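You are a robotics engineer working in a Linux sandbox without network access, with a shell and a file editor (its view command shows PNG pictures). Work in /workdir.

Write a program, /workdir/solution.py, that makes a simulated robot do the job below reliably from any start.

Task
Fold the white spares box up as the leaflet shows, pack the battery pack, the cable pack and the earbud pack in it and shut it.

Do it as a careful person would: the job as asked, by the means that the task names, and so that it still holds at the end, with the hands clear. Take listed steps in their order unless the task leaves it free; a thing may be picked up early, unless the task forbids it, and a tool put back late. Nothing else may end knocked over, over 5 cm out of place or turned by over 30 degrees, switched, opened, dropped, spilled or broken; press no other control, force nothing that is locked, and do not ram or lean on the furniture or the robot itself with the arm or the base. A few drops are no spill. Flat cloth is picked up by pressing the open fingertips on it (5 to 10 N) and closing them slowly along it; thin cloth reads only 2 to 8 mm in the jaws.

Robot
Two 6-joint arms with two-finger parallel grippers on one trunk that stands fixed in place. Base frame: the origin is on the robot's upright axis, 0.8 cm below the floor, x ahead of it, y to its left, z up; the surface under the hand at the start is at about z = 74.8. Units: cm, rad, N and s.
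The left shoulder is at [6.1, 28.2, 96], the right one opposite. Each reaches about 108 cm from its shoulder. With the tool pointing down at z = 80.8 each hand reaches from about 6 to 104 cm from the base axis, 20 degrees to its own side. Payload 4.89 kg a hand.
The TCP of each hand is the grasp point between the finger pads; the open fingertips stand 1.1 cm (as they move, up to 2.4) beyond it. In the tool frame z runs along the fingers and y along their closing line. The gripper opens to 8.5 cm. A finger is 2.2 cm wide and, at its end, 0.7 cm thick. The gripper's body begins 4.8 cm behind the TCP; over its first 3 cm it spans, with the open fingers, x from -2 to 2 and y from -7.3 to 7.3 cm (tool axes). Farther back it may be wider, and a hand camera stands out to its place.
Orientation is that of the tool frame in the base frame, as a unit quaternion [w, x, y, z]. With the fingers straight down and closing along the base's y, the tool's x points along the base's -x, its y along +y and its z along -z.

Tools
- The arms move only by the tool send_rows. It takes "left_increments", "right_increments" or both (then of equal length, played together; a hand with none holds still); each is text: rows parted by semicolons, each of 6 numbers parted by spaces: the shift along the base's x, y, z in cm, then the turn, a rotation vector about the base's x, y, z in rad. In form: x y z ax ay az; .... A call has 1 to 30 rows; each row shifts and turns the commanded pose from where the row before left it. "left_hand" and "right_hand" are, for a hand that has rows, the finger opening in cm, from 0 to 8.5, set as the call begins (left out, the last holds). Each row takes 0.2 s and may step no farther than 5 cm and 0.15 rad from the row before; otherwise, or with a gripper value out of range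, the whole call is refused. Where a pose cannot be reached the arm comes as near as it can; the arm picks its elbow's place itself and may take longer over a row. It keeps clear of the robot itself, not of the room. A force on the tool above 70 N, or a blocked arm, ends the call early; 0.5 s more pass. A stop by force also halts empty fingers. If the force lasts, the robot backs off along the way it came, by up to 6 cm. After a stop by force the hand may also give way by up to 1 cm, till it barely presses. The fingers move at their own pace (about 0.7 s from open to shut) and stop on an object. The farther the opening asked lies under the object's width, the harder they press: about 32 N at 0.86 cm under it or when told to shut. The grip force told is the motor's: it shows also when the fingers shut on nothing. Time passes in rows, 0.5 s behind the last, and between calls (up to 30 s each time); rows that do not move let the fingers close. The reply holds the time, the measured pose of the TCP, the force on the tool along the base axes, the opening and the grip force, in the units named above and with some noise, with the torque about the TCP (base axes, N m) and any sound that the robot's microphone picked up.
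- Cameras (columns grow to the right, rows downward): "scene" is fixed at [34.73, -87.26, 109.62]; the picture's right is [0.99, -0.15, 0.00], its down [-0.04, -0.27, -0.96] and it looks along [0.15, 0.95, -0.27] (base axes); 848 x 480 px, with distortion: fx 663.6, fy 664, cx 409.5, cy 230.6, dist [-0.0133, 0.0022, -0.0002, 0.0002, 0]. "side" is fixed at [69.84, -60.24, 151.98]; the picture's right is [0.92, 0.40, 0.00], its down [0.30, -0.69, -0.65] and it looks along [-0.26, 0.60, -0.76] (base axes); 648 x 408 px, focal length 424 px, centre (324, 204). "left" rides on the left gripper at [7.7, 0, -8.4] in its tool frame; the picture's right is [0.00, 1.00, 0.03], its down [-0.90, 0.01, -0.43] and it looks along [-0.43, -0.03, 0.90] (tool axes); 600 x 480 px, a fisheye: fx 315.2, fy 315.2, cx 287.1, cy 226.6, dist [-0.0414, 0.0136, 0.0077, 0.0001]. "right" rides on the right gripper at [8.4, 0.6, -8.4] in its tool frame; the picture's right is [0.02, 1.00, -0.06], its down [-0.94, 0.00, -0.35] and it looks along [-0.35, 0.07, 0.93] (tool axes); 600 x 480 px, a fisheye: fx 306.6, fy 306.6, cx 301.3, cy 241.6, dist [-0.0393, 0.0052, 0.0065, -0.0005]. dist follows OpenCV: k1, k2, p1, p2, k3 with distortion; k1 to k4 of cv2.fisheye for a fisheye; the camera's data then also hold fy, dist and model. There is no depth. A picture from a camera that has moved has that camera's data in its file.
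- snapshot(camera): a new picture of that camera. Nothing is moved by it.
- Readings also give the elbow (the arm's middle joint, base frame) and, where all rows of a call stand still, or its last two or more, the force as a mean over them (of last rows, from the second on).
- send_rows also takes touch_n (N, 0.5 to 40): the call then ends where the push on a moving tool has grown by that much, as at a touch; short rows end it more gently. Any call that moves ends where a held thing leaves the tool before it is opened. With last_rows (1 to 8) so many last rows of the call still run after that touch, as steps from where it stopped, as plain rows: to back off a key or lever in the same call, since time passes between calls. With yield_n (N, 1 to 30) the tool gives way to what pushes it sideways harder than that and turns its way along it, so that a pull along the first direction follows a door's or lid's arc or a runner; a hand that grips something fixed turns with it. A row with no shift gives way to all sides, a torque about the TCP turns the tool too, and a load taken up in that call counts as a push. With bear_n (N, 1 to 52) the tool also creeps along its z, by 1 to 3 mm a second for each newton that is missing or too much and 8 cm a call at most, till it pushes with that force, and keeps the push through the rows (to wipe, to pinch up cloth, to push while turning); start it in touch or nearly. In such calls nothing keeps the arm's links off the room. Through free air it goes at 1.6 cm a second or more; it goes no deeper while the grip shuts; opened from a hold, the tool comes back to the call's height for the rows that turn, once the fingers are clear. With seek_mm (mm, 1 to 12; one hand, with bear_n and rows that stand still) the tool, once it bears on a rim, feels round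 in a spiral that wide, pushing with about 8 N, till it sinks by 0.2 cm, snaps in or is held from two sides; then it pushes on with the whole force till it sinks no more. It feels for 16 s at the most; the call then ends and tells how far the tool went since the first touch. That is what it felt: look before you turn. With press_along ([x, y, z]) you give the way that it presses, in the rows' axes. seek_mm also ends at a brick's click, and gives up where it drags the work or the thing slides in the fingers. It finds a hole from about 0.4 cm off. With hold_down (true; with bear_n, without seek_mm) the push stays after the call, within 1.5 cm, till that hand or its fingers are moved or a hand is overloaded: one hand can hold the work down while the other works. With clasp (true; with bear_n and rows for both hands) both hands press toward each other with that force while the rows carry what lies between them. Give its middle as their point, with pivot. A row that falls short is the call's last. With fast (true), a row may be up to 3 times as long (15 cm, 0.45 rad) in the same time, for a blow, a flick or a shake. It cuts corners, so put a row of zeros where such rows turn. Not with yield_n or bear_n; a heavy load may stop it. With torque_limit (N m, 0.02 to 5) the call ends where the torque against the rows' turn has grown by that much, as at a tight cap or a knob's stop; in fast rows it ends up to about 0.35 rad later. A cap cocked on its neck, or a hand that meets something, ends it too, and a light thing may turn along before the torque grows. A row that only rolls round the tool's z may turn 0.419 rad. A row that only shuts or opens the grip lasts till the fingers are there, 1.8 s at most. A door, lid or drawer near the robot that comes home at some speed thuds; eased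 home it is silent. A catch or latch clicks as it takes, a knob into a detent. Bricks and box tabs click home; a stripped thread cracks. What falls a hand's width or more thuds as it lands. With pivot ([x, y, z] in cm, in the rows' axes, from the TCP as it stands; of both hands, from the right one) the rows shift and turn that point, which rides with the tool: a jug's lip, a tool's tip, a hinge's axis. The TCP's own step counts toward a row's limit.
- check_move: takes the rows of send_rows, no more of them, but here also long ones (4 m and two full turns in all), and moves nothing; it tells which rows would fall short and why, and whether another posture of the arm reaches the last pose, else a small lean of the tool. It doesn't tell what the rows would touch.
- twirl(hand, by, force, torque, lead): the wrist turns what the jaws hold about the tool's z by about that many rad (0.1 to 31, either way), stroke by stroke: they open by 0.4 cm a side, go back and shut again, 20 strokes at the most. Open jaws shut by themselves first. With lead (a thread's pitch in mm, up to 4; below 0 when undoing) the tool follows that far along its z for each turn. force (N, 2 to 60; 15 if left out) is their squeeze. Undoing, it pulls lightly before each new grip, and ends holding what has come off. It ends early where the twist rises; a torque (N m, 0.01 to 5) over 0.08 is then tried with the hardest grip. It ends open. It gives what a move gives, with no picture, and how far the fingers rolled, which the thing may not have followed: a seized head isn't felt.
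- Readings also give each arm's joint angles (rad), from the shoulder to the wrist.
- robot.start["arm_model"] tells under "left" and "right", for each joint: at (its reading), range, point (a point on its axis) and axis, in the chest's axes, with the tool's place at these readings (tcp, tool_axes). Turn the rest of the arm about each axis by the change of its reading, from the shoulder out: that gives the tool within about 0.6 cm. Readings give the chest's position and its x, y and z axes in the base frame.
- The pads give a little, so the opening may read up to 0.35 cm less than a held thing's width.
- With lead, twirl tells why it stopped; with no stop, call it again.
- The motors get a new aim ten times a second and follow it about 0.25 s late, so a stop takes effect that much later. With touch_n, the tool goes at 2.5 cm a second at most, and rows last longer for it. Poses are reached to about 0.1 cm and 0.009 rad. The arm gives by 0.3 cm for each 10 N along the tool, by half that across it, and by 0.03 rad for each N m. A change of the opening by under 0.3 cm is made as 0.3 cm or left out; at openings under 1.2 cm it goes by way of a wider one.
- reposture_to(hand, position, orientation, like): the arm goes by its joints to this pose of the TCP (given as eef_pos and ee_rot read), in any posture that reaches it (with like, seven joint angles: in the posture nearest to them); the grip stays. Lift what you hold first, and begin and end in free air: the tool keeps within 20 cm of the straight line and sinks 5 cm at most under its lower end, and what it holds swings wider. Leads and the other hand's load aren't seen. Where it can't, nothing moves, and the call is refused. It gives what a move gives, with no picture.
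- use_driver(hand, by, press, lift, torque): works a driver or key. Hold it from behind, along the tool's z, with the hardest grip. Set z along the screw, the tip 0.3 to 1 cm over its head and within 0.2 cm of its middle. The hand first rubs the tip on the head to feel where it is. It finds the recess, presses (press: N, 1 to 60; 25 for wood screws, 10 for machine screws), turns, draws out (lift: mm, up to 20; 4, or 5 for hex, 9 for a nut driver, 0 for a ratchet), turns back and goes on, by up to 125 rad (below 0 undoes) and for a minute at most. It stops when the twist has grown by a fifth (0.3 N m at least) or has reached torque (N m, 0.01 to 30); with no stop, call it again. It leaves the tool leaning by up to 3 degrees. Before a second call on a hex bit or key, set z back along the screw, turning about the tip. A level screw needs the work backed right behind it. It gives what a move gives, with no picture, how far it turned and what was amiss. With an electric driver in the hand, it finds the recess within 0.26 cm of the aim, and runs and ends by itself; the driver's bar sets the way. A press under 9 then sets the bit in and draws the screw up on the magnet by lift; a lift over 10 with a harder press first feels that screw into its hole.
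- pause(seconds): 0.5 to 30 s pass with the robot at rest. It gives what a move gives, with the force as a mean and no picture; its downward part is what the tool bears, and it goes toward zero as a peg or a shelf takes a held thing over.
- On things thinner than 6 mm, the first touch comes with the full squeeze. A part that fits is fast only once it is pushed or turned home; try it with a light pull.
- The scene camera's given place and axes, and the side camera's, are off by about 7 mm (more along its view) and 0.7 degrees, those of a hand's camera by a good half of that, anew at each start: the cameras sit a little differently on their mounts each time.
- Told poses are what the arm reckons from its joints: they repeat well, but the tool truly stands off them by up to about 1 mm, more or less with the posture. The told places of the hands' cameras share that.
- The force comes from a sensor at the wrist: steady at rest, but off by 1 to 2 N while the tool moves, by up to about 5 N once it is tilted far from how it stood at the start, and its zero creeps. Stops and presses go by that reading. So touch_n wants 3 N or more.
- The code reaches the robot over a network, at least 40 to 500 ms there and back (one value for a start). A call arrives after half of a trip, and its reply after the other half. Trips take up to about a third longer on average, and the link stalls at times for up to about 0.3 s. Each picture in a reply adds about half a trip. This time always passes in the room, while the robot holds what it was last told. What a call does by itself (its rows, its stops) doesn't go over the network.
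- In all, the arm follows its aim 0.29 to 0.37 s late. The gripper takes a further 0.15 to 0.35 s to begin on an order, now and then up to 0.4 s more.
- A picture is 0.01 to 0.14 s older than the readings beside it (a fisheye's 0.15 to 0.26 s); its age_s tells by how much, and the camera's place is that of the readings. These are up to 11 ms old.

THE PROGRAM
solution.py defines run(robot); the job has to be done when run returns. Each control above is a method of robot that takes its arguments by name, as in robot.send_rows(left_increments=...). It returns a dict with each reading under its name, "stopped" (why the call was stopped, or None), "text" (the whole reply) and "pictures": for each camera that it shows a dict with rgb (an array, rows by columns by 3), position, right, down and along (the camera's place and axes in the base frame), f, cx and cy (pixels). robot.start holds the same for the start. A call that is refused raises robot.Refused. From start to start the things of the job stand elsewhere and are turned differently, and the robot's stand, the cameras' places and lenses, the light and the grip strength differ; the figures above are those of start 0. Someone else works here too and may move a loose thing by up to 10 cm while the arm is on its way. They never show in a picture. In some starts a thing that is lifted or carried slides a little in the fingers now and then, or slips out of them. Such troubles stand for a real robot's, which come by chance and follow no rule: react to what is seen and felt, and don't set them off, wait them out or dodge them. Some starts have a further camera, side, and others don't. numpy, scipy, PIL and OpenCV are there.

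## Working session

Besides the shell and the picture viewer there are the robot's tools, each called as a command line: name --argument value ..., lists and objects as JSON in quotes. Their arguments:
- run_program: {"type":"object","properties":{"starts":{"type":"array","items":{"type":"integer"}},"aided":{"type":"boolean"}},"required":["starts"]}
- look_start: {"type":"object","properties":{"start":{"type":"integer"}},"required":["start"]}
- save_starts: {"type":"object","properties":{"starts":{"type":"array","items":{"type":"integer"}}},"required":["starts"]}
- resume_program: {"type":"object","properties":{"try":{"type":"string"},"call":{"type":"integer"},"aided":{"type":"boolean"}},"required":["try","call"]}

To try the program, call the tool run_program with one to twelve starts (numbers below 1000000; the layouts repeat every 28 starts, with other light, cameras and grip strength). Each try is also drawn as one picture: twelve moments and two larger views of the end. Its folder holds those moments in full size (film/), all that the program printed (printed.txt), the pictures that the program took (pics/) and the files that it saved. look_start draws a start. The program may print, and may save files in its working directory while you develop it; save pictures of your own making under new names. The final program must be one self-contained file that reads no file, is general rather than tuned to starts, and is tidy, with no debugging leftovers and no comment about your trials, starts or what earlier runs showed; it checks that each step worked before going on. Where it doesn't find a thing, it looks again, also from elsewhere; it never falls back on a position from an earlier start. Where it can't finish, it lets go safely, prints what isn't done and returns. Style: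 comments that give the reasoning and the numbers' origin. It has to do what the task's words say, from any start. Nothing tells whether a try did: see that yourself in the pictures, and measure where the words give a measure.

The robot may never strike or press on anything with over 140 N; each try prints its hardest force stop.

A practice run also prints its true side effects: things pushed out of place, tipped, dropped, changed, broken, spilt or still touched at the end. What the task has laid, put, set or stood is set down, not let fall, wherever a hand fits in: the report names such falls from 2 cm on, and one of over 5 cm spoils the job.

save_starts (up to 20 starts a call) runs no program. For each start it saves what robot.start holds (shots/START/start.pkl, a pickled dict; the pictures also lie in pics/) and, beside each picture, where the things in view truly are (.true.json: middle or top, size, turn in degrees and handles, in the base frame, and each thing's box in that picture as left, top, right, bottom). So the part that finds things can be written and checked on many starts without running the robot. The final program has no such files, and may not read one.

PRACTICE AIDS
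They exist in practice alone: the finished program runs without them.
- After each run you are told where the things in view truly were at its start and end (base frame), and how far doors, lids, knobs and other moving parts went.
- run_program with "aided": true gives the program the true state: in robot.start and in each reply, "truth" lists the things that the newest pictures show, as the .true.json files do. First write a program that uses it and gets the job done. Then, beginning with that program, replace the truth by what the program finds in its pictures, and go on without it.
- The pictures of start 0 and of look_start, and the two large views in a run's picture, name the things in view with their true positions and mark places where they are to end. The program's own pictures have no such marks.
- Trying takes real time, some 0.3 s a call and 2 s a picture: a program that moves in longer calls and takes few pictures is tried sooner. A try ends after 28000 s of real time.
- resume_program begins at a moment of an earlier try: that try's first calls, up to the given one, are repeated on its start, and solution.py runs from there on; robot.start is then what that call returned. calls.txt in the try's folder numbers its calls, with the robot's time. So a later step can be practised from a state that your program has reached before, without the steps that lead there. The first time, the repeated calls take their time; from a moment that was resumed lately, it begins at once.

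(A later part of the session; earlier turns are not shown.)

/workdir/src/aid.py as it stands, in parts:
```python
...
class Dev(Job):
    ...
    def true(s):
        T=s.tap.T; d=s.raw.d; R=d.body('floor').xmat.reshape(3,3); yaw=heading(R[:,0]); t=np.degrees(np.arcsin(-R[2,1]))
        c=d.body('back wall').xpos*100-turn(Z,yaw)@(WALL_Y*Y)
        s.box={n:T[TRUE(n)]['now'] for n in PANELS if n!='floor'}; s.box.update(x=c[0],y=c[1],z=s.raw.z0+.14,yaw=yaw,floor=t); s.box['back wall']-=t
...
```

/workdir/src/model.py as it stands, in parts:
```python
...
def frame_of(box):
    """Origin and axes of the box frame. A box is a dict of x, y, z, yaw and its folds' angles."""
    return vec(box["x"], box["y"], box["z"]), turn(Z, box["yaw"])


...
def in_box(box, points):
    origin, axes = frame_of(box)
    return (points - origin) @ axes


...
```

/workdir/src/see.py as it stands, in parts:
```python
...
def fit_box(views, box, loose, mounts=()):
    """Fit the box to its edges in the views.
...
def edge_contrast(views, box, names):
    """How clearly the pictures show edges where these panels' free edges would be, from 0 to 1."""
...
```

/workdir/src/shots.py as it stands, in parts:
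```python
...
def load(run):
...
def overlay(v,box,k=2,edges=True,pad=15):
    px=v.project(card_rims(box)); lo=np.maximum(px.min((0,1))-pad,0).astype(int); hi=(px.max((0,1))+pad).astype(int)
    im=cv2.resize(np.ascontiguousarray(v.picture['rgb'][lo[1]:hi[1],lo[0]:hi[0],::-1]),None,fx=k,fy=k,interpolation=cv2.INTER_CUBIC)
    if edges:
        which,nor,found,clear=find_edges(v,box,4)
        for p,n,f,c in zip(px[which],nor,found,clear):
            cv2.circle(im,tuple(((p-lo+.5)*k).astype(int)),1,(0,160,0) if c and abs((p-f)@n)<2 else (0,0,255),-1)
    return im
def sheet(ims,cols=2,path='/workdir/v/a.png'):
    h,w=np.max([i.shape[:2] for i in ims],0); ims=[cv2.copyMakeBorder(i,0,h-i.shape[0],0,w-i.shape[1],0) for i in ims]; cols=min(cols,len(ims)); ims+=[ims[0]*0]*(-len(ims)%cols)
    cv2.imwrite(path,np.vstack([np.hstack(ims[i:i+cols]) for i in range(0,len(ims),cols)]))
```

run_program --starts '[30,31,32,34,36,37]' --aided true

```text
start 30: the program ran to its end; ended at 1102 s after 578 calls; force stops 0; side effects: none; picture: runs/043_start30/film.png
truly, at the start (base frame, cm): white spares box middle [47.0, -2.7, 73.4], turned -113.0 degrees; battery pack middle [39.1, 18.2, 74.1], turned 42.0 degrees; white spares box inside top [47.1, -2.7, 73.6], turned -113.0 degrees; cable pack middle [51.5, 26.4, 74.0], turned -139.0 degrees; earbud pack middle [44.5, -25.8, 74.1], turned -176.0 degrees; white spares box right lid wing middle [56.5, -18.7, 73.4], turned to 0.0 degrees (shut 90.0, open 0.0); white spares box lid flap middle [66.7, -10.9, 73.4], turned to 0.0 degrees (shut 90.0, open 0.0); leaflet middle [84.8, -3.8, 86.5], turned -94.0 degrees; white spares box lid middle [60.6, -8.4, 73.4], turned to -0.0 degrees (shut 90.0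, open 0.0); white spares box right back ear middle [49.3, -16.7, 73.4], turned to 0.0 degrees (shut 90.0, open 0.0); white spares box back wall middle [54.0, -5.6, 73.4], turned to -0.0 degrees (shut 90.0, open 0.0); white spares box left lid wing middle [65.1, 1.8, 73.4], turned to 0.0 degrees (shut 90.0, open 0.0); white spares box right side middle [42.3, -13.8, 73.4], turned to 0.0 degrees (shut 90.0, open 0.0); white spares box left side middle [51.7, 8.5, 73.4], turned to 0.0 degrees (shut 90.0, open 0.0); white spares box left back ear middle [58.6, 5.6, 73.4], turned to 0.0 degrees (shut 90.0, open 0.0); white spares box left front ear middle [44.5, 11.5, 73.4], turned to 0.0 degrees (shut 90.0, open 0.0)
truly, at the end (base frame, cm): white spares box middle [43.0, 0.0, 73.4], turned -95.0 degrees; battery pack middle [43.0, -0.4, 74.4], turned 85.0 degrees; white spares box inside top [43.2, -0.1, 73.6], turned -95.0 degrees; cable pack middle [43.8, 5.8, 74.3], turned -97.0 degrees; earbud pack middle [42.4, -6.2, 74.4], turned -95.0 degrees; white spares box left lid wing middle [44.4, 9.5, 75.9], turned to 94.5 degrees (shut 90.0, open 0.0); white spares box right lid wing middle [42.6, -9.6, 75.9], turned to 94.7 degrees (shut 90.0, open 0.0); white spares box left side middle [44.0, 10.1, 75.4], turned to 89.8 degrees (shut 90.0, open 0.0); white spares box left back ear middle [49.1, 7.3, 75.4], turned to 89.2 degrees (shut 90.0, open 0.0); white spares box right back ear middle [47.6, -8.4, 75.4], turned to 89.3 degrees (shut 90.0, open 0.0); white spares box right side middle [42.1, -10.1, 75.4], turned to 90.0 degrees (shut 90.0, open 0.0); white spares box lid middle [43.7, -0.1, 77.3], turned to 93.7 degrees (shut 90.0, open 0.0); white spares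 box left front ear middle [38.4, 8.2, 75.4], turned to 89.5 degrees (shut 90.0, open 0.0); white spares box wall top middle [37.7, 0.5, 77.3], turned to 88.6 degrees (shut 90.0, open 0.0); white spares box right front ear middle [37.0, -7.2, 75.4], turned to 89.5 degrees (shut 90.0, open 0.0); white spares box back wall middle [48.8, -0.6, 75.4], turned to 86.8 degrees (shut 90.0, open 0.0)
truly, parts that move: white spares box right lid wing turns from 90 (shut) to 0 (open) degrees: 0 at the start, 0 to 172 on the way, 94.7 at the end; white spares box lid flap turns from 90 (shut) to 0 (open) degrees: 0 at the start, 0 to 104.5 on the way, 85.4 at the end; white spares box lid turns from 90 (shut) to 0 (open) degrees: -0 at the start, -0 to 94.1 on the way, 93.7 at the end; white spares box right back ear turns from 90 (shut) to 0 (open) degrees: 0 at the start, -78.9 to 169.1 on the way, 89.3 at the end; white spares box back wall turns from 90 (shut) to 0 (open) degrees: -0 at the start, -0 to 91 on the way, 86.8 at the end; white spares box left lid wing turns from 90 (shut) to 0 (open) degrees: 0 at the start, 0 to 172 on the way, 94.5 at the end; white spares box right side turns from 90 (shut) to 0 (open) degrees: 0 at the start, 0 to 161.3 on the way, 90 at the end; white spares box left side turns from 90 (shut) to 0 (open) degrees: 0 at the start, 0 to 160.9 on the way, 89.8 at the end
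FAILED the lid would not stay folded

start 31: the program ran to its end; ended at 984 s after 459 calls; force stops 0; side effects: none; picture: runs/043_start31/film.png
truly, at the start (base frame, cm): white spares box middle [62.2, -1.9, 73.5], turned -107.0 degrees; battery pack middle [49.9, 27.8, 74.2], turned 90.0 degrees; white spares box inside top [62.3, -2.0, 73.6], turned -107.0 degrees; cable pack middle [50.0, 17.7, 74.1], turned -162.0 degrees; earbud pack middle [47.3, -26.2, 74.1], turned -39.0 degrees; white spares box right front ear middle [51.2, -11.2, 73.5], turned to 0.0 degrees (shut 90.0, open 0.0); white spares box right side middle [58.6, -13.5, 73.5], turned to 0.0 degrees (shut 90.0, open 0.0); white spares box right back ear middle [65.8, -15.7, 73.5], turned to 0.0 degrees (shut 90.0, open 0.0); white spares box left front ear middle [58.4, 11.9, 73.5], turned to 0.0 degrees (shut 90.0, open 0.0); white spares box front wall middle [54.9, 0.3, 73.5], turned to -0.0 degrees (shut 90.0, open 0.0); white spares box wall top middle [52.7, 1.0, 73.5], turned to -0.0 degrees (shut 90.0, open 0.0); white spares box inner wall middle [50.6, 1.7, 73.5], turned to 0.0 degrees (shut 90.0, open 0.0); white spares box right lid wing middle [73.2, -17.0, 73.5], turned to 0.0 degrees (shut 90.0, open 0.0); white spares box left side middle [65.8, 9.6, 73.5], turned to 0.0 degrees (shut 90.0, open 0.0); white spares box back wall middle [69.5, -4.2, 73.5], turned to -0.0 degrees (shut 90.0, open 0.0); white spares box lid middle [76.2, -6.3, 73.5], turned to -0.0 degrees (shut 90.0, open 0.0)
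truly, at the end (base frame, cm): white spares box middle [54.7, 0.1, 73.5], turned -96.0 degrees; battery pack middle [55.0, -0.2, 74.5], turned 83.0 degrees; white spares box inside top [54.8, 0.1, 73.6], turned -96.0 degrees; cable pack middle [55.7, 6.0, 74.4], turned -97.0 degrees; earbud pack middle [54.3, -6.0, 74.4], turned -97.0 degrees; white spares box left lid wing middle [56.2, 9.6, 76.0], turned to 96.6 degrees (shut 90.0, open 0.0); white spares box left side middle [55.8, 10.2, 75.5], turned to 90.1 degrees (shut 90.0, open 0.0); white spares box right lid wing middle [54.1, -9.4, 76.0], turned to 96.5 degrees (shut 90.0, open 0.0); white spares box left back ear middle [60.8, 7.4, 75.4], turned to 89.3 degrees (shut 90.0, open 0.0); white spares box right back ear middle [59.1, -8.3, 75.4], turned to 89.3 degrees (shut 90.0, open 0.0); white spares box right side middle [53.6, -10.0, 75.5], turned to 90.1 degrees (shut 90.0, open 0.0); white spares box left front ear middle [50.2, 8.4, 75.4], turned to 89.5 degrees (shut 90.0, open 0.0); white spares box lid middle [55.4, 0.1, 77.4], turned to 93.3 degrees (shut 90.0, open 0.0); white spares box right front ear middle [48.5, -7.0, 75.4], turned to 89.5 degrees (shut 90.0, open 0.0); white spares box wall top middle [49.3, 0.7, 77.4], turned to 89.3 degrees (shut 90.0, open 0.0); white spares box back wall middle [60.4, -0.5, 75.5], turned to 86.7 degrees (shut 90.0, open 0.0)
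truly, parts that move: white spares box right front ear turns from 90 (shut) to 0 (open) degrees: 0 at the start, -78.9 to 156.2 on the way, 89.5 at the end; white spares box right side turns from 90 (shut) to 0 (open) degrees: 0 at the start, 0 to 160.9 on the way, 90.1 at the end; white spares box right back ear turns from 90 (shut) to 0 (open) degrees: 0 at the start, -78.9 to 170.4 on the way, 89.3 at the end; white spares box left front ear turns from 90 (shut) to 0 (open) degrees: 0 at the start, -78.9 to 158 on the way, 89.5 at the end; white spares box front wall turns from 90 (shut) to 0 (open) degrees: -0 at the start, -0 to 90.6 on the way, 89.2 at the end; white spares box wall top turns from 90 (shut) to 0 (open) degrees: -0 at the start, -0 to 98.3 on the way, 89.3 at the end; white spares box inner wall turns from 90 (shut) to 0 (open) degrees: 0 at the start, 0 to 109.7 on the way, 89.7 at the end; white spares box right lid wing turns from 90 (shut) to 0 (open) degrees: 0 at the start, 0 to 172 on the way, 96.5 at the end

start 32: the program ran to its end; ended at 1303 s after 616 calls; force stops 0; side effects: none; picture: runs/043_start32/film.png
truly, at the start (base frame, cm): white spares box middle [48.2, -12.5, 73.8], turned -17.0 degrees; battery pack middle [57.5, -41.3, 74.4], turned 71.0 degrees; white spares box inside top [48.3, -12.4, 73.9], turned -17.0 degrees; cable pack middle [53.7, 16.2, 74.4], turned 105.0 degrees; earbud pack middle [68.6, 14.7, 74.5], turned -88.0 degrees; white spares box right front ear middle [57.5, -23.5, 73.8], turned to 0.0 degrees (shut 90.0, open 0.0); white spares box inner wall middle [44.6, -24.1, 73.8], turned to 0.0 degrees (shut 90.0, open 0.0); white spares box lid flap middle [54.6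, 7.9, 73.8], turned to 0.0 degrees (shut 90.0, open 0.0); white spares box wall top middle [45.3, -22.0, 73.8], turned to -0.0 degrees (shut 90.0, open 0.0); white spares box front wall middle [46.0, -19.8, 73.8], turned to -0.0 degrees (shut 90.0, open 0.0); white spares box lid middle [52.6, 1.5, 73.8], turned to -0.0 degrees (shut 90.0, open 0.0); white spares box right side middle [59.8, -16.1, 73.8], turned to 0.0 degrees (shut 90.0, open 0.0); white spares box left lid wing middle [42.1, 5.1, 73.8], turned to 0.0 degrees (shut 90.0, open 0.0); white spares box right lid wing middle [63.3, -1.6, 73.8], turned to 0.0 degrees (shut 90.0, open 0.0); white spares box back wall middle [50.5, -5.3, 73.8], turned to -0.0 degrees (shut 90.0, open 0.0); white spares box left back ear middle [38.9, -1.7, 73.8], turned to 0.0 degrees (shut 90.0, open 0.0)
truly, at the end (base frame, cm): white spares box middle [44.7, -3.8, 73.8], turned -95.0 degrees; battery pack middle [43.7, -10.3, 74.7], turned 85.0 degrees; white spares box inside top [44.9, -3.8, 73.9], turned -95.0 degrees; cable pack middle [44.2, -4.1, 74.7], turned 85.0 degrees; earbud pack middle [44.8, 2.3, 74.8], turned -94.0 degrees; white spares box left lid wing middle [46.0, 5.9, 76.3], turned to 88.7 degrees (shut 90.0, open 0.0); white spares box right lid wing middle [44.4, -13.5, 76.3], turned to 89.6 degrees (shut 90.0, open 0.0); white spares box left side middle [45.5, 6.3, 75.8], turned to 91.2 degrees (shut 90.0, open 0.0); white spares box right side middle [43.9, -13.9, 75.8], turned to 92.0 degrees (shut 90.0, open 0.0); white spares box right back ear middle [49.4, -12.1, 75.7], turned to 89.4 degrees (shut 90.0, open 0.0); white spares box left back ear middle [50.7, 3.6, 75.7], turned to 89.3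 degrees (shut 90.0, open 0.0); white spares box left front ear middle [40.0, 4.3, 75.7], turned to 89.5 degrees (shut 90.0, open 0.0); white spares box right front ear middle [38.7, -11.0, 75.7], turned to 89.5 degrees (shut 90.0, open 0.0); white spares box lid middle [45.4, -3.9, 77.7], turned to 93.6 degrees (shut 90.0, open 0.0); white spares box wall top middle [39.3, -3.4, 77.7], turned to 89.0 degrees (shut 90.0, open 0.0); white spares box back wall middle [50.4, -4.3, 75.8], turned to 86.7 degrees (shut 90.0, open 0.0)
truly, parts that move: white spares box right front ear turns from 90 (shut) to 0 (open) degrees: 0 at the start, -78.2 to 157.3 on the way, 89.5 at the end; white spares box inner wall turns from 90 (shut) to 0 (open) degrees: 0 at the start, 0 to 109.3 on the way, 90 at the end; white spares box lid flap turns from 90 (shut) to 0 (open) degrees: 0 at the start, 0 to 123.4 on the way, 85.6 at the end; white spares box wall top turns from 90 (shut) to 0 (open) degrees: -0 at the start, -0 to 98.8 on the way, 89 at the end; white spares box front wall turns from 90 (shut) to 0 (open) degrees: -0 at the start, -0 to 91.2 on the way, 89.2 at the end; white spares box lid turns from 90 (shut) to 0 (open) degrees: -0 at the start, -0 to 93.6 on the way, 93.6 at the end; white spares box right side turns from 90 (shut) to 0 (open) degrees: 0 at the start, 0 to 160.6 on the way, 92 at the end; white spares box left lid wing turns from 90 (shut) to 0 (open) degrees: 0 at the start, 0 to 172 on the way, 88.7 at the end

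start 34: the program ran to its end; ended at 1264 s after 552 calls; force stops 0; side effects: none; picture: runs/043_start34/film.png
truly, at the start (base frame, cm): white spares box middle [41.1, 3.6, 74.3], turned -106.0 degrees; battery pack middle [57.8, 20.5, 75.0], turned 104.0 degrees; white spares box inside top [41.3, 3.6, 74.5], turned -106.0 degrees; cable pack middle [64.8, -29.9, 75.0], turned -22.0 degrees; earbud pack middle [34.8, 28.1, 75.0], turned 35.0 degrees; white spares box right lid wing middle [52.4, -11.2, 74.3], turned to 0.0 degrees (shut 90.0, open 0.0); leaflet middle [83.7, 1.5, 87.4], turned -79.0 degrees; white spares box lid flap middle [61.7, -2.4, 74.3], turned to 0.0 degrees (shut 90.0, open 0.0); white spares box lid middle [55.3, -0.5, 74.3], turned to -0.0 degrees (shut 90.0, open 0.0); white spares box right back ear middle [45.0, -10.1, 74.3], turned to 0.0 degrees (shut 90.0, open 0.0); white spares box left lid wing middle [58.6, 10.1, 74.3], turned to 0.0 degrees (shut 90.0, open 0.0); white spares box left back ear middle [51.7, 13.1, 74.3], turned to 0.0 degrees (shut 90.0, open 0.0); white spares box left side middle [44.5, 15.2, 74.3], turned to 0.0 degrees (shut 90.0, open 0.0); white spares box back wall middle [48.4, 1.5, 74.3], turned to -0.0 degrees (shut 90.0, open 0.0); white spares box right side middle [37.7, -8.0, 74.3], turned to 0.0 degrees (shut 90.0, open 0.0)
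truly, at the end (base frame, cm): white spares box middle [44.1, -0.4, 74.3], turned -95.0 degrees; battery pack middle [44.3, -0.5, 75.3], turned 86.0 degrees; white spares box inside top [44.3, -0.4, 74.5], turned -95.0 degrees; cable pack middle [44.0, -6.6, 75.3], turned -94.0 degrees; earbud pack middle [45.0, 5.5, 75.3], turned 84.0 degrees; white spares box left lid wing middle [45.4, 9.1, 76.7], turned to 97.3 degrees (shut 90.0, open 0.0); white spares box right lid wing middle [43.8, -9.9, 76.7], turned to 97.1 degrees (shut 90.0, open 0.0); white spares box left side middle [45.0, 9.7, 76.3], turned to 90.8 degrees (shut 90.0, open 0.0); white spares box left back ear middle [50.1, 7.0, 76.2], turned to 89.3 degrees (shut 90.0, open 0.0); white spares box right back ear middle [48.8, -8.7, 76.2], turned to 89.3 degrees (shut 90.0, open 0.0); white spares box right side middle [43.3, -10.5, 76.3], turned to 90.8 degrees (shut 90.0, open 0.0); white spares box lid middle [44.8, -0.4, 78.1], turned to 94.1 degrees (shut 90.0, open 0.0); white spares box left front ear middle [39.4, 7.7, 76.2], turned to 89.5 degrees (shut 90.0, open 0.0); white spares box wall top middle [38.8, 0.1, 78.2], turned to 90.8 degrees (shut 90.0, open 0.0); white spares box right front ear middle [38.2, -7.6, 76.2], turned to 89.5 degrees (shut 90.0, open 0.0); white spares box back wall middle [49.9, -0.9, 76.3], turned to 86.9 degrees (shut 90.0, open 0.0)
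truly, parts that move: white spares box right lid wing turns from 90 (shut) to 0 (open) degrees: 0 at the start, 0 to 172 on the way, 97.1 at the end; white spares box lid flap turns from 90 (shut) to 0 (open) degrees: 0 at the start, 0 to 105.6 on the way, 85.2 at the end; white spares box lid turns from 90 (shut) to 0 (open) degrees: -0 at the start, -0.1 to 94.2 on the way, 94.1 at the end; white spares box right back ear turns from 90 (shut) to 0 (open) degrees: 0 at the start, -78.9 to 169.9 on the way, 89.3 at the end; white spares box left lid wing turns from 90 (shut) to 0 (open) degrees: 0 at the start, 0 to 172 on the way, 97.3 at the end; white spares box left back ear turns from 90 (shut) to 0 (open) degrees: 0 at the start, -78.9 to 170.1 on the way, 89.3 at the end; white spares box left side turns from 90 (shut) to 0 (open) degrees: 0 at the start, 0 to 161.1 on the way, 90.8 at the end; white spares box back wall turns from 90 (shut) to 0 (open) degrees: -0 at the start, -0 to 90.9 on the way, 86.9 at the end
FAILED the lid would not stay folded

start 36: the program ran to its end; ended at 975 s after 430 calls; force stops 0; side effects: none; picture: runs/043_start36/film.png
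truly, at the start (base frame, cm): white spares box middle [48.1, 2.2, 74.9], turned -105.0 degrees; battery pack middle [80.2, 19.4, 75.5], turned -43.0 degrees; white spares box inside top [48.2, 2.2, 75.0], turned -105.0 degrees; cable pack middle [56.7, 26.1, 75.6], turned 73.0 degrees; earbud pack middle [53.9, -19.9, 75.6], turned 104.0 degrees; white spares box right lid wing middle [59.5, -12.5, 74.9], turned to 0.0 degrees (shut 90.0, open 0.0); white spares box lid flap middle [68.7, -3.5, 74.9], turned to 0.0 degrees (shut 90.0, open 0.0); white spares box lid middle [62.3, -1.7, 74.9], turned to -0.0 degrees (shut 90.0, open 0.0); white spares box right back ear middle [52.1, -11.4, 74.9], turned to 0.0 degrees (shut 90.0, open 0.0); white spares box back wall middle [55.4, 0.2, 74.9], turned to -0.0 degrees (shut 90.0, open 0.0); white spares box left back ear middle [58.5, 11.9, 74.9], turned to 0.0 degrees (shut 90.0, open 0.0); white spares box left side middle [51.3, 13.9, 74.9], turned to 0.0 degrees (shut 90.0, open 0.0); white spares box right side middle [44.8, -9.5, 74.9], turned to 0.0 degrees (shut 90.0, open 0.0); white spares box left lid wing middle [65.4, 8.9, 74.9], turned to 0.0 degrees (shut 90.0, open 0.0); white spares box left front ear middle [43.8, 15.9, 74.9], turned to 0.0 degrees (shut 90.0, open 0.0); white spares box right front ear middle [37.4, -7.4, 74.9], turned to 0.0 degrees (shut 90.0, open 0.0)
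truly, at the end (base frame, cm): white spares box middle [52.7, 3.2, 74.9], turned -94.0 degrees; battery pack middle [53.0, 3.1, 75.8], turned -94.0 degrees; white spares box inside top [52.9, 3.2, 75.0], turned -94.0 degrees; cable pack middle [53.4, 9.5, 75.9], turned 85.0 degrees; earbud pack middle [52.6, -3.1, 75.9], turned 86.0 degrees; white spares box left lid wing middle [53.9, 12.6, 77.3], turned to 96.8 degrees (shut 90.0, open 0.0); white spares box left side middle [53.5, 13.3, 76.8], turned to 90.1 degrees (shut 90.0, open 0.0); white spares box right lid wing middle [52.5, -6.4, 77.3], turned to 97.3 degrees (shut 90.0, open 0.0); white spares box left back ear middle [58.6, 10.7, 76.8], turned to 89.3 degrees (shut 90.0, open 0.0); white spares box right back ear middle [57.5, -5.1, 76.8], turned to 89.3 degrees (shut 90.0, open 0.0); white spares box right side middle [52.0, -6.9, 76.8], turned to 90.6 degrees (shut 90.0, open 0.0); white spares box left front ear middle [48.0, 11.3, 76.8], turned to 89.5 degrees (shut 90.0, open 0.0); white spares box lid middle [53.4, 3.1, 78.7], turned to 94.5 degrees (shut 90.0, open 0.0); white spares box wall top middle [47.4, 3.6, 78.8], turned to 88.3 degrees (shut 90.0, open 0.0); white spares box back wall middle [58.5, 2.7, 76.8], turned to 86.9 degrees (shut 90.0, open 0.0); white spares box lid flap middle [48.2, 3.5, 77.0], turned to 84.8 degrees (shut 90.0, open 0.0)
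truly, parts that move: white spares box right lid wing turns from 90 (shut) to 0 (open) degrees: 0 at the start, 0 to 172 on the way, 97.3 at the end; white spares box lid flap turns from 90 (shut) to 0 (open) degrees: 0 at the start, 0 to 107.8 on the way, 84.8 at the end; white spares box lid turns from 90 (shut) to 0 (open) degrees: -0 at the start, -0.1 to 94.5 on the way, 94.5 at the end; white spares box right back ear turns from 90 (shut) to 0 (open) degrees: 0 at the start, -78.9 to 170.9 on the way, 89.3 at the end; white spares box back wall turns from 90 (shut) to 0 (open) degrees: -0 at the start, -0 to 90.8 on the way, 86.9 at the end; white spares box left back ear turns from 90 (shut) to 0 (open) degrees: 0 at the start, -78.9 to 169.3 on the way, 89.3 at the end; white spares box left side turns from 90 (shut) to 0 (open) degrees: 0 at the start, 0 to 161.1 on the way, 90.1 at the end; white spares box right side turns from 90 (shut) to 0 (open) degrees: 0 at the start, 0 to 161.2 on the way, 90.6 at the end

start 37: the program ran to its end; ended at 967 s after 488 calls; force stops 0; side effects: none; picture: runs/043_start37/film.png
truly, at the start (base frame, cm): white spares box middle [58.8, -4.1, 73.6], turned -79.0 degrees; battery pack middle [60.6, -23.0, 74.3], turned -57.0 degrees; white spares box inside top [58.9, -4.1, 73.8], turned -79.0 degrees; cable pack middle [76.0, 24.5, 74.2], turned -58.0 degrees; earbud pack middle [59.4, 20.8, 74.4], turned 136.0 degrees; white spares box right front ear middle [53.6, -17.5, 73.6], turned to 0.0 degrees (shut 90.0, open 0.0); white spares box right side middle [61.2, -16.0, 73.6], turned to 0.0 degrees (shut 90.0, open 0.0); white spares box front wall middle [51.3, -5.6, 73.6],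 turned to -0.0 degrees (shut 90.0, open 0.0); white spares box wall top middle [49.1, -6.1, 73.6], turned to -0.0 degrees (shut 90.0, open 0.0); white spares box inner wall middle [46.9, -6.5, 73.6], turned to 0.0 degrees (shut 90.0, open 0.0); white spares box left back ear middle [63.8, 9.2, 73.6], turned to 0.0 degrees (shut 90.0, open 0.0); white spares box left side middle [56.4, 7.7, 73.6], turned to 0.0 degrees (shut 90.0, open 0.0); white spares box right back ear middle [68.6, -14.5, 73.6], turned to 0.0 degrees (shut 90.0, open 0.0); white spares box left lid wing middle [71.3, 9.7, 73.6], turned to 0.0 degrees (shut 90.0, open 0.0); white spares box left front ear middle [48.8, 6.2, 73.6], turned to 0.0 degrees (shut 90.0, open 0.0); white spares box back wall middle [66.3, -2.6, 73.6], turned to -0.0 degrees (shut 90.0, open 0.0)
truly, at the end (base frame, cm): white spares box middle [56.8, 0.1, 73.6], turned -94.0 degrees; battery pack middle [56.6, -6.2, 74.6], turned -94.0 degrees; white spares box inside top [57.0, 0.1, 73.8], turned -94.0 degrees; cable pack middle [57.1, -0.2, 74.5], turned -95.0 degrees; earbud pack middle [57.4, 6.1, 74.7], turned 86.0 degrees; white spares box left lid wing middle [58.0, 9.6, 76.2], turned to 95.1 degrees (shut 90.0, open 0.0); white spares box right lid wing middle [56.5, -9.5, 76.2], turned to 95.3 degrees (shut 90.0, open 0.0); white spares box left side middle [57.6, 10.2, 75.6], turned to 89.8 degrees (shut 90.0, open 0.0); white spares box right back ear middle [61.5, -8.2, 75.6], turned to 89.2 degrees (shut 90.0, open 0.0); white spares box left back ear middle [62.8, 7.6, 75.6], turned to 89.2 degrees (shut 90.0, open 0.0); white spares box right side middle [56.0, -10.0, 75.6], turned to 89.9 degrees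 (shut 90.0, open 0.0); white spares box left front ear middle [52.1, 8.2, 75.6], turned to 89.5 degrees (shut 90.0, open 0.0); white spares box lid middle [57.5, 0.0, 77.6], turned to 92.8 degrees (shut 90.0, open 0.0); white spares box right front ear middle [50.9, -7.2, 75.6], turned to 89.5 degrees (shut 90.0, open 0.0); white spares box wall top middle [51.5, 0.5, 77.6], turned to 88.9 degrees (shut 90.0, open 0.0); white spares box back wall middle [62.6, -0.4, 75.6], turned to 86.7 degrees (shut 90.0, open 0.0)
truly, parts that move: white spares box right front ear turns from 90 (shut) to 0 (open) degrees: 0 at the start, -78.9 to 156.7 on the way, 89.5 at the end; white spares box right side turns from 90 (shut) to 0 (open) degrees: 0 at the start, 0 to 161.1 on the way, 89.9 at the end; white spares box front wall turns from 90 (shut) to 0 (open) degrees: -0 at the start, -0 to 90.6 on the way, 89.2 at the end; white spares box wall top turns from 90 (shut) to 0 (open) degrees: -0 at the start, -0 to 98.5 on the way, 88.9 at the end; white spares box inner wall turns from 90 (shut) to 0 (open) degrees: 0 at the start, 0 to 108.6 on the way, 90 at the end; white spares box left back ear turns from 90 (shut) to 0 (open) degrees: 0 at the start, -78.9 to 171.1 on the way, 89.2 at the end; white spares box left side turns from 90 (shut) to 0 (open) degrees: 0 at the start, 0 to 161 on the way, 89.8 at the end; white spares box right back ear turns from 90 (shut) to 0 (open) degrees: 0 at the start, -78.9 to 171.1 on the way, 89.2 at the end
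```

```bash
cd /workdir; for s in 30 31 32 34 36 37; do echo "# $s: $(grep -o -E 'look [0-9.]+ [a-z]+~[-0-9]+( [a-z]+~[-0-9]+)?' runs/043_start$s/log.txt | sed 's/look //' | tr '\n' ';')"; done; grep -c PRINT runs/043*/log.txt
```

```text
# 30: 0.94 ls~88;0.88 rs~88;0.89 lfe~80 lbe~86;0.94 rfe~78 rbe~88;0.95 wt~49;0.92 fw~42;0.92 fw~88;0.95 f~40;0.92 llw~98;0.92 rlw~100;0.92 lf~49;0.86 bw~39;0.83 l~82;0.81 l~84;0.82 l~84;0.82 l~82;
# 31: 0.93 rs~90;0.89 ls~90;0.89 lfe~80 lbe~90;0.84 rfe~80 rbe~90;0.87 wt~47;0.94 fw~41;0.88 fw~88;0.96 f~40;0.95 llw~98;0.96 rlw~100;0.96 lf~54;0.87 bw~38;0.85 l~92;
# 32: 0.95 rs~88;0.84 ls~90;0.84 lfe~78 lbe~88;0.80 rfe~78 rbe~88;0.79 wt~46;0.82 fw~44;0.90 fw~86;0.97 f~41;0.97 llw~100;0.96 rlw~100;0.95 lf~49;0.87 bw~39;0.76 l~46;0.65 l~48;0.71 l~50;0.76 l~92;
# 34: 0.89 rs~92;0.84 ls~90;0.84 lfe~80 lbe~90;0.80 rfe~82 rbe~90;0.76 wt~50;0.85 fw~42;0.86 fw~87;0.91 f~41;0.92 llw~100;0.90 rlw~102;0.93 lf~50;0.79 bw~39;0.84 l~6;0.82 l~6;0.85 l~6;0.83 l~6;
# 36: 0.91 rs~90;0.94 ls~90;0.94 lfe~80 lbe~90;0.94 rfe~82 rbe~90;0.94 wt~47;0.97 fw~42;0.91 fw~88;0.98 f~41;0.96 llw~100;0.95 rlw~102;0.98 lf~54;0.87 bw~38;0.86 l~94;
# 37: 0.96 ls~88;0.94 rs~90;0.94 lfe~78 lbe~88;0.94 rfe~80 rbe~90;0.95 wt~48;0.98 fw~43;0.94 fw~88;0.98 f~40;0.97 llw~96;0.97 rlw~98;0.96 lf~51;0.87 bw~38;0.85 l~92;
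runs/043_start30/log.txt:1
runs/043_start31/log.txt:0
runs/043_start32/log.txt:0
runs/043_start34/log.txt:1
runs/043_start36/log.txt:0
runs/043_start37/log.txt:0
```

```bash
cd /workdir && ./ll runs/043_start32/log.txt 8 8 | grep -v -E "press_on|look_from" | cut -c1-135 | head -44; echo; ./ll runs/043_start36/log.txt 8 8 | grep -v -E "press_on|look_from" | cut -c1-135 | head -16
```

```text
453 close_lid r(0.1,3.1,13.0) F(1,1,0) w6.04 l=5 bw=85 lbe=89 
454 close_lid r(0.1,-1.9,11.6) F(2,2,1) w6.04 l=38 bw=91 
455 tuck r(0.0,-0.9,11.1) F(2,0,1) w4.04 lf=55 
456 tuck r(0.1,-1.0,10.8) F(1,0,2) w3.68 lf=64 l=40 
457 close_lid l(-4.5,-6.0,5.0) F(0,-1,-1) lf=66 
458 close_lid l(0.1,8.1,2.3) F(0,-1,0) rbe=90 
459 close_lid l(0.0,6.5,2.4) F(0,3,0) lf=71 l=38 box=0.0,-0.1,0.0/-95/0 
460 tuck r(0.0,-1.8,9.8) F(1,-2,3) w3.68 lf=76 l=45 
461 tuck r(0.0,-2.4,8.8) F(0,-2,3) w3.68 lf=80 l=52 
462 tuck r(0.1,-2.7,7.5) F(1,-4,4) w3.36 lf=95 l=61 
463 tuck r(0.0,-2.8,6.2) F(1,-6,4) w3.04 lf=108 l=70 bw=89 
464 tuck r(0.0,-3.1,5.1) F(0,-5,2) w3.00 lf=106 l=77 
465 close_lid r(0.0,-4.0,5.3) F(2,0,3) w3.00 lf=93 bw=87 box=-0.1,-0.5,0.0/-95/0 bat=6.3,-0.6,0.9/-1/0 cab=0.1,-0.5,0.9/-1/0 ear=-6.0,-
466 close_lid l(-17.0,10.5,5.7) F(0,-1,0) lf=91 l=79 
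467 close_lid r(-0.1,-4.0,9.3) F(1,0,1) w2.96 lf=61 l=64 bw=75 box=-0.1,-0.2,0.0/-95/0 
468 close_lid r(-0.1,-1.9,9.0) F(2,-2,3) lf=81 l=67 box=0.1,1.4,0.0/-96/0 bat=6.4,1.2,0.9/-1/0 cab=0.3,1.4,0.9/-1/0 ear=-6.0,1.5,1.0/0/
469 close_lid r(-0.1,-1.9,3.9) F(0,0,1) l=44 bw=50 lbe=87 box=0.1,2.4,0.0/-96/0 bat=6.4,2.2,0.9/-1/0 cab=0.3,2.3,0.9/-1/0 ear=-6.0,2.5,
470 close_lid r(-0.1,-1.9,6.9) F(1,0,0) lf=60 
472 travel r(14.9,5.8,26.0) F(1,0,0) w8.52 rbe=88 
481 look 0.76 l~46 err 0.2,-0.6,0.0/-0.0  
485 slide r(10.2,0.0,2.2) F(1,0,0) w0.28  
486 slide r(9.9,-1.6,2.3) F(1,0,0) w0.28 box=-0.2,-1.0,0.0/-96/0 bat=6.1,-1.1,1.0/-1/0 cab=0.0,-1.1,1.0/0/0 ear=-6.3,-1.0,1.0/0/0 
487 slide r(10.3,0.0,2.6) F(1,0,0) w4.48  
492 look 0.71  err 0.1,-0.5,0.0/-0.6  
499 travel r(-0.1,8.3,11.6) F(1,-1,3) w6.04 lf=99 l=61 bw=36 
501 travel r(0.0,8.5,11.4) F(-1,-1,3) w6.04 lf=102 bw=34 
502 close_lid r(0.0,-3.0,11.1) F(1,1,0) w6.00 lf=60 l=58 lbe=89 
503 close_lid r(0.0,-2.1,11.5) F(1,1,0) w6.00 l=60 bw=77 
504 tuck r(-0.1,-1.0,10.9) F(0,0,0) w4.00  
505 tuck r(0.0,-1.0,10.6) F(1,1,0) w3.72  
506 close_lid l(-4.6,-6.0,4.8) F(0,-1,-1)  
507 close_lid l(0.0,8.1,2.3) F(0,-1,0)  
508 close_lid l(0.0,6.4,2.3) F(0,1,-3) lf=69 l=57 bw=72 box=0.0,-1.3,0.0/-94/0 bat=6.4,-1.2,1.0/-1/0 cab=0.3,-1.3,0.9/0/0 ear=-6.1,-1.3
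509 tuck r(0.0,-1.9,9.7) F(1,-1,1) w3.72 lf=71 l=64 
510 tuck r(-0.1,-2.4,8.7) F(1,-1,2) w3.68 lf=81 l=66 llw=95 rlw=95 bw=75 lbe=91 rbe=92  STOP stopped in row 6 (right hand): the held th
511 tuck r(0.0,-2.5,8.8) F(0,-1,1) w3.64 lf=78 
512 tuck r(0.0,-2.8,7.6) F(2,-3,7) w3.40 lf=95 l=68 llw=92 rlw=92 bw=80 lbe=94 rbe=95 box=0.0,-0.9,0.0/-95/0 
513 tuck r(0.0,-2.9,7.2) F(1,-1,2) w2.96 lf=104 bw=82 ear=-6.0,-0.8,1.0/0/0  STOP stopped in row 3 (right hand): the held thing left th
514 tuck r(0.0,-2.9,6.2) F(1,-4,4) w2.92 lf=107 l=74 bw=84 lbe=89 rbe=89 box=0.0,-0.5,0.0/-95/0 bat=6.4,-0.7,0.9/-1/0 cab=0.2,-0.7,0.9/
515 tuck r(0.0,-3.2,5.2) F(0,-5,4) w2.96 l=80 
516 close_lid r(0.0,-4.1,5.4) F(1,0,1) w3.20 lf=91 
517 close_lid l(-16.9,10.6,5.7) F(1,0,-1) rlw=95 
518 close_lid r(0.0,-4.1,9.4) F(1,-1,1) w2.92 lf=63 l=65 bw=74 
519 close_lid r(0.0,-2.0,9.0) F(1,-2,1) lf=83 box=0.0,1.2,0.0/-96/0 bat=6.5,0.9,0.9/-1/0 cab=0.2,1.0,0.9/0/0 ear=-6.0,1.1,1.0/0/0 

406 close_lid r(0.0,2.9,12.8) F(1,1,-3) w6.05 l=6 bw=87 lbe=89 
407 close_lid r(0.1,-2.1,11.4) F(1,2,-1) w6.05 l=40 bw=91 
408 tuck r(0.0,-1.0,11.0) F(1,0,-1) w4.05  
409 tuck r(0.0,-1.1,10.7) F(2,0,0) w3.75 lf=64 
410 close_lid l(-4.5,-6.1,4.9) F(1,0,-1) lf=66 
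411 close_lid l(0.0,8.1,2.3) F(0,0,0)  
412 close_lid l(0.0,6.5,2.4) F(1,4,0) lf=72 l=38 box=0.0,-0.1,0.0/-95/0 
413 tuck r(0.1,-1.9,9.7) F(1,-1,0) w3.75 lf=74 l=45 
414 tuck r(0.0,-2.5,8.6) F(0,-2,1) w3.51 lf=80 l=53 
415 tuck r(0.1,-2.9,7.3) F(0,-3,1) w3.24 lf=93 l=62 
416 tuck r(0.1,-2.9,6.1) F(-2,-4,1) w3.00 lf=104 l=71 
417 tuck r(0.1,-3.2,5.0) F(-2,-3,3) w3.00 l=77 
418 close_lid r(0.1,-4.1,5.2) F(-2,3,0) w2.97 lf=92 l=79 bw=86 box=0.0,-0.8,0.0/-94/0 bat=0.1,-0.5,0.9/0/0 cab=-6.3,-0.7,1.0/-1/0 ear=6
419 close_lid l(-16.9,10.6,5.7) F(1,1,0) lf=90 l=81 
420 close_lid r(0.1,-4.1,9.2) F(-2,1,-1) w2.97  
421 close_lid r(0.1,-2.1,8.9) F(0,0,-1)  
```

```bash
cd /workdir && cat > src/t6.py <<'E'
from shots import *
import os
for d in sorted(glob.glob('/workdir/runs/043*')+glob.glob('/workdir/runs/039*')+['/workdir/runs/037_start20','/workdir/runs/037_start26']):
    r=os.path.basename(d); V=load(r)
    sets=[V[-2:]]+([V[-4:-2]] if r.endswith('32') else [])
    for vs in sets:
        b0=vs[0].box; tr=vs[0].true; b0={**b0,**{k:tr[k] for k in('x','y','yaw')}}; b0['x']+=.5; out='%s true %.0f/%.0f:'%(r[-7:],tr['back wall'],tr['lid'])
        for o in ({"back wall":87,"lid":94,"flap":86},{"back wall":87,"lid":80,"flap":91},{"back wall":48,"lid":45,"flap":56}):
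            b,s=fit_box(vs,{**b0,**o},dict(x=2,y=2,yaw=5)); b2,s2=fit_box(vs,{**b0,**o},{'x':2,'y':2,'yaw':5,'lid':20,'back wall':20})
            out+=' | %.2f e%.2f > %.2f %.0f/%.0f'%(s,edge_contrast(vs,b,['lid']),s2,b2['back wall'],b2['lid'])
        print(out)
E
python3 src/t6.py
```

```text
start20 true 87/93: | 0.83 e0.91 > 0.83 93/126 | 0.78 e0.65 > 0.80 92/83 | 0.48 e0.17 > 0.84 88/87
start26 true 87/94: | 0.86 e0.95 > 0.86 82/88 | 0.78 e0.60 > 0.85 82/85 | 0.38 e0.12 > 0.68 83/13
start12 true 87/94: | 0.81 e0.95 > 0.80 88/124 | 0.73 e0.55 > 0.81 88/77 | 0.35 e0.07 > 0.37 49/46
start14 true 87/94: | 0.86 e0.95 > 0.85 84/92 | 0.78 e0.60 > 0.88 84/95 | 0.38 e0.11 > 0.54 86/0
start16 true 87/94: | 0.83 e0.95 > 0.84 85/94 | 0.57 e0.51 > 0.81 86/94 | 0.35 e0.10 > 0.34 48/45
_start7 true 87/94: | 0.70 e0.98 > 0.94 79/97 | 0.67 e0.50 > 0.93 79/98 | 0.40 e0.22 > 0.40 57/33
start30 true 87/94: | 0.82 e0.32 > 0.89 81/97 | 0.76 e0.39 > 0.88 82/96 | 0.42 e0.13 > 0.39 48/45
start31 true 87/93: | 0.85 e0.90 > 0.89 84/93 | 0.78 e0.58 > 0.89 84/84 | 0.37 e0.14 > 0.40 53/71
start32 true 87/94: | 0.58 e0.53 > 0.75 82/88 | 0.44 e0.37 > 0.86 95/81 | 0.41 e0.07 > 0.68 83/37
start32 true 51/46: | 0.57 e0.79 > 0.71 44/127 | 0.50 e0.43 > 0.75 48/51 | 0.70 e0.47 > 0.85 48/49
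start34 true 87/94: | 0.83 e0.28 > 0.85 80/91 | 0.75 e0.38 > 0.87 81/96 | 0.42 e0.14 > 0.74 84/48
start36 true 87/94: | 0.85 e0.97 > 0.88 83/86 | 0.77 e0.63 > 0.85 84/89 | 0.41 e0.14 > 0.42 45/49
start37 true 87/93: | 0.86 e0.93 > 0.82 93/127 | 0.78 e0.58 > 0.81 94/82 | 0.41 e0.14 > 0.41 44/39
```

```bash
cd /workdir && cat > src/t7.py <<'E'
from shots import *
ims=[]
for r in ('043_start34','043_start32'):
    vs=load(r)[-2:]; tr={**vs[0].box,**{k:vs[0].true[k] for k in('x','y','yaw','lid','back wall')},'flap':86}
    print(r,[round(edge_contrast(vs,{**tr,'x':tr['x']+d},['lid']),2) for d in(-.4,-.2,0,.2,.4)])
    ims+=[overlay(v,tr,k=2,pad=10) for v in vs]
sheet(ims,cols=4)
E
python3 src/t7.py
```

```text
043_start34 [np.float64(0.92), np.float64(0.92), np.float64(0.98), np.float64(0.92), np.float64(0.69)]
043_start32 [np.float64(0.87), np.float64(0.97), np.float64(0.88), np.float64(0.59), np.float64(0.54)]
```

View /workdir/v/a.png

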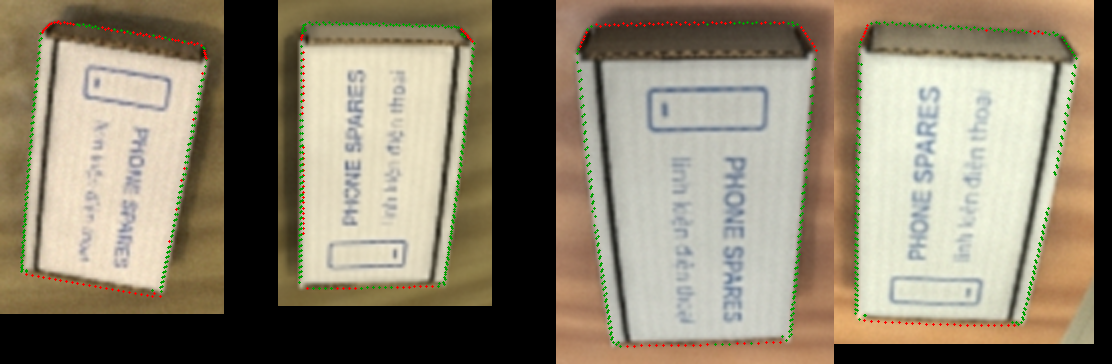

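```bash
cd /workdir && for s in 30 31 32 34 36 37; do echo "# $s: $(grep -o -E 'err [-0-9.,/]+' runs/043_start$s/log.txt | awk -F'[ ,/]' '{printf "%d,%d ", $2*10, $3*10}')"; done; cat > src/t7.py <<'E'
from shots import *
ims=[]
for r in ('043_start34','043_start30'):
    vs=load(r)[-2:]; tr={**vs[0].box,**{k:vs[0].true[k] for k in('x','y','yaw','lid','back wall')},'flap':86}
    for st in (0,.5,-.5):
        b,s=fit_box(vs,{**tr,'x':tr['x']+st},dict(x=2,y=2,yaw=5)); print(r,st,np.round(in_box(tr,frame_of(b)[0]),2),round(b['yaw']-tr['yaw'],1),round(s,2))
E
python3 src/t7.py
```

```text
# 30: 0,0 1,0 0,0 1,-1 1,-1 1,-1 0,0 0,0 0,0 1,0 0,-1 1,-1 1,-1 0,-2 0,-1 0,-1 0,-1 1,-1 6,6 5,7 6,6 6,6 
# 31: 1,-1 1,-1 0,0 0,-1 0,-1 0,-1 0,0 0,-1 0,0 0,-1 0,-2 1,-2 0,-1 0,-1 0,-2 0,-2 0,-1 0,-2 0,-1 
# 32: 0,-1 0,-1 -1,0 0,0 0,0 0,0 1,0 1,1 0,0 1,0 0,-1 0,-1 0,-1 0,-2 0,-1 0,-2 0,-1 0,-2 2,-6 1,-5 -2,-8 -1,-7 1,-4 0,-1 
# 34: 0,1 0,1 0,2 0,0 -1,1 -1,1 0,1 -1,2 0,1 -1,0 0,0 -1,0 -1,0 -1,-1 -1,-1 -1,-1 0,-1 5,8 5,8 5,8 6,8 
# 36: 0,-1 0,0 0,0 0,-1 0,0 0,-1 0,0 -1,-1 0,0 0,-2 0,-1 0,-1 0,-1 0,-1 0,-1 0,-2 0,-2 0,0 
# 37: 0,-1 0,-1 0,-1 0,-1 0,0 -1,-1 -1,-1 -1,0 0,-1 0,-1 0,0 -1,-1 -1,-1 -1,-1 -1,-2 0,-1 0,-2 0,-2 0,-2 0,-1 
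043_start34 0 [0.56 0.76 0.  ] 0.0 0.82
043_start34 0.5 [0.57 0.76 0.  ] 0.1 0.83
043_start34 -0.5 [0.56 0.76 0.  ] 0.0 0.82
043_start30 0 [0.55 0.61 0.  ] -0.3 0.79
043_start30 0.5 [0.66 0.62 0.  ] -0.3 0.82
043_start30 -0.5 [0.58 0.61 0.  ] -0.4 0.8
```

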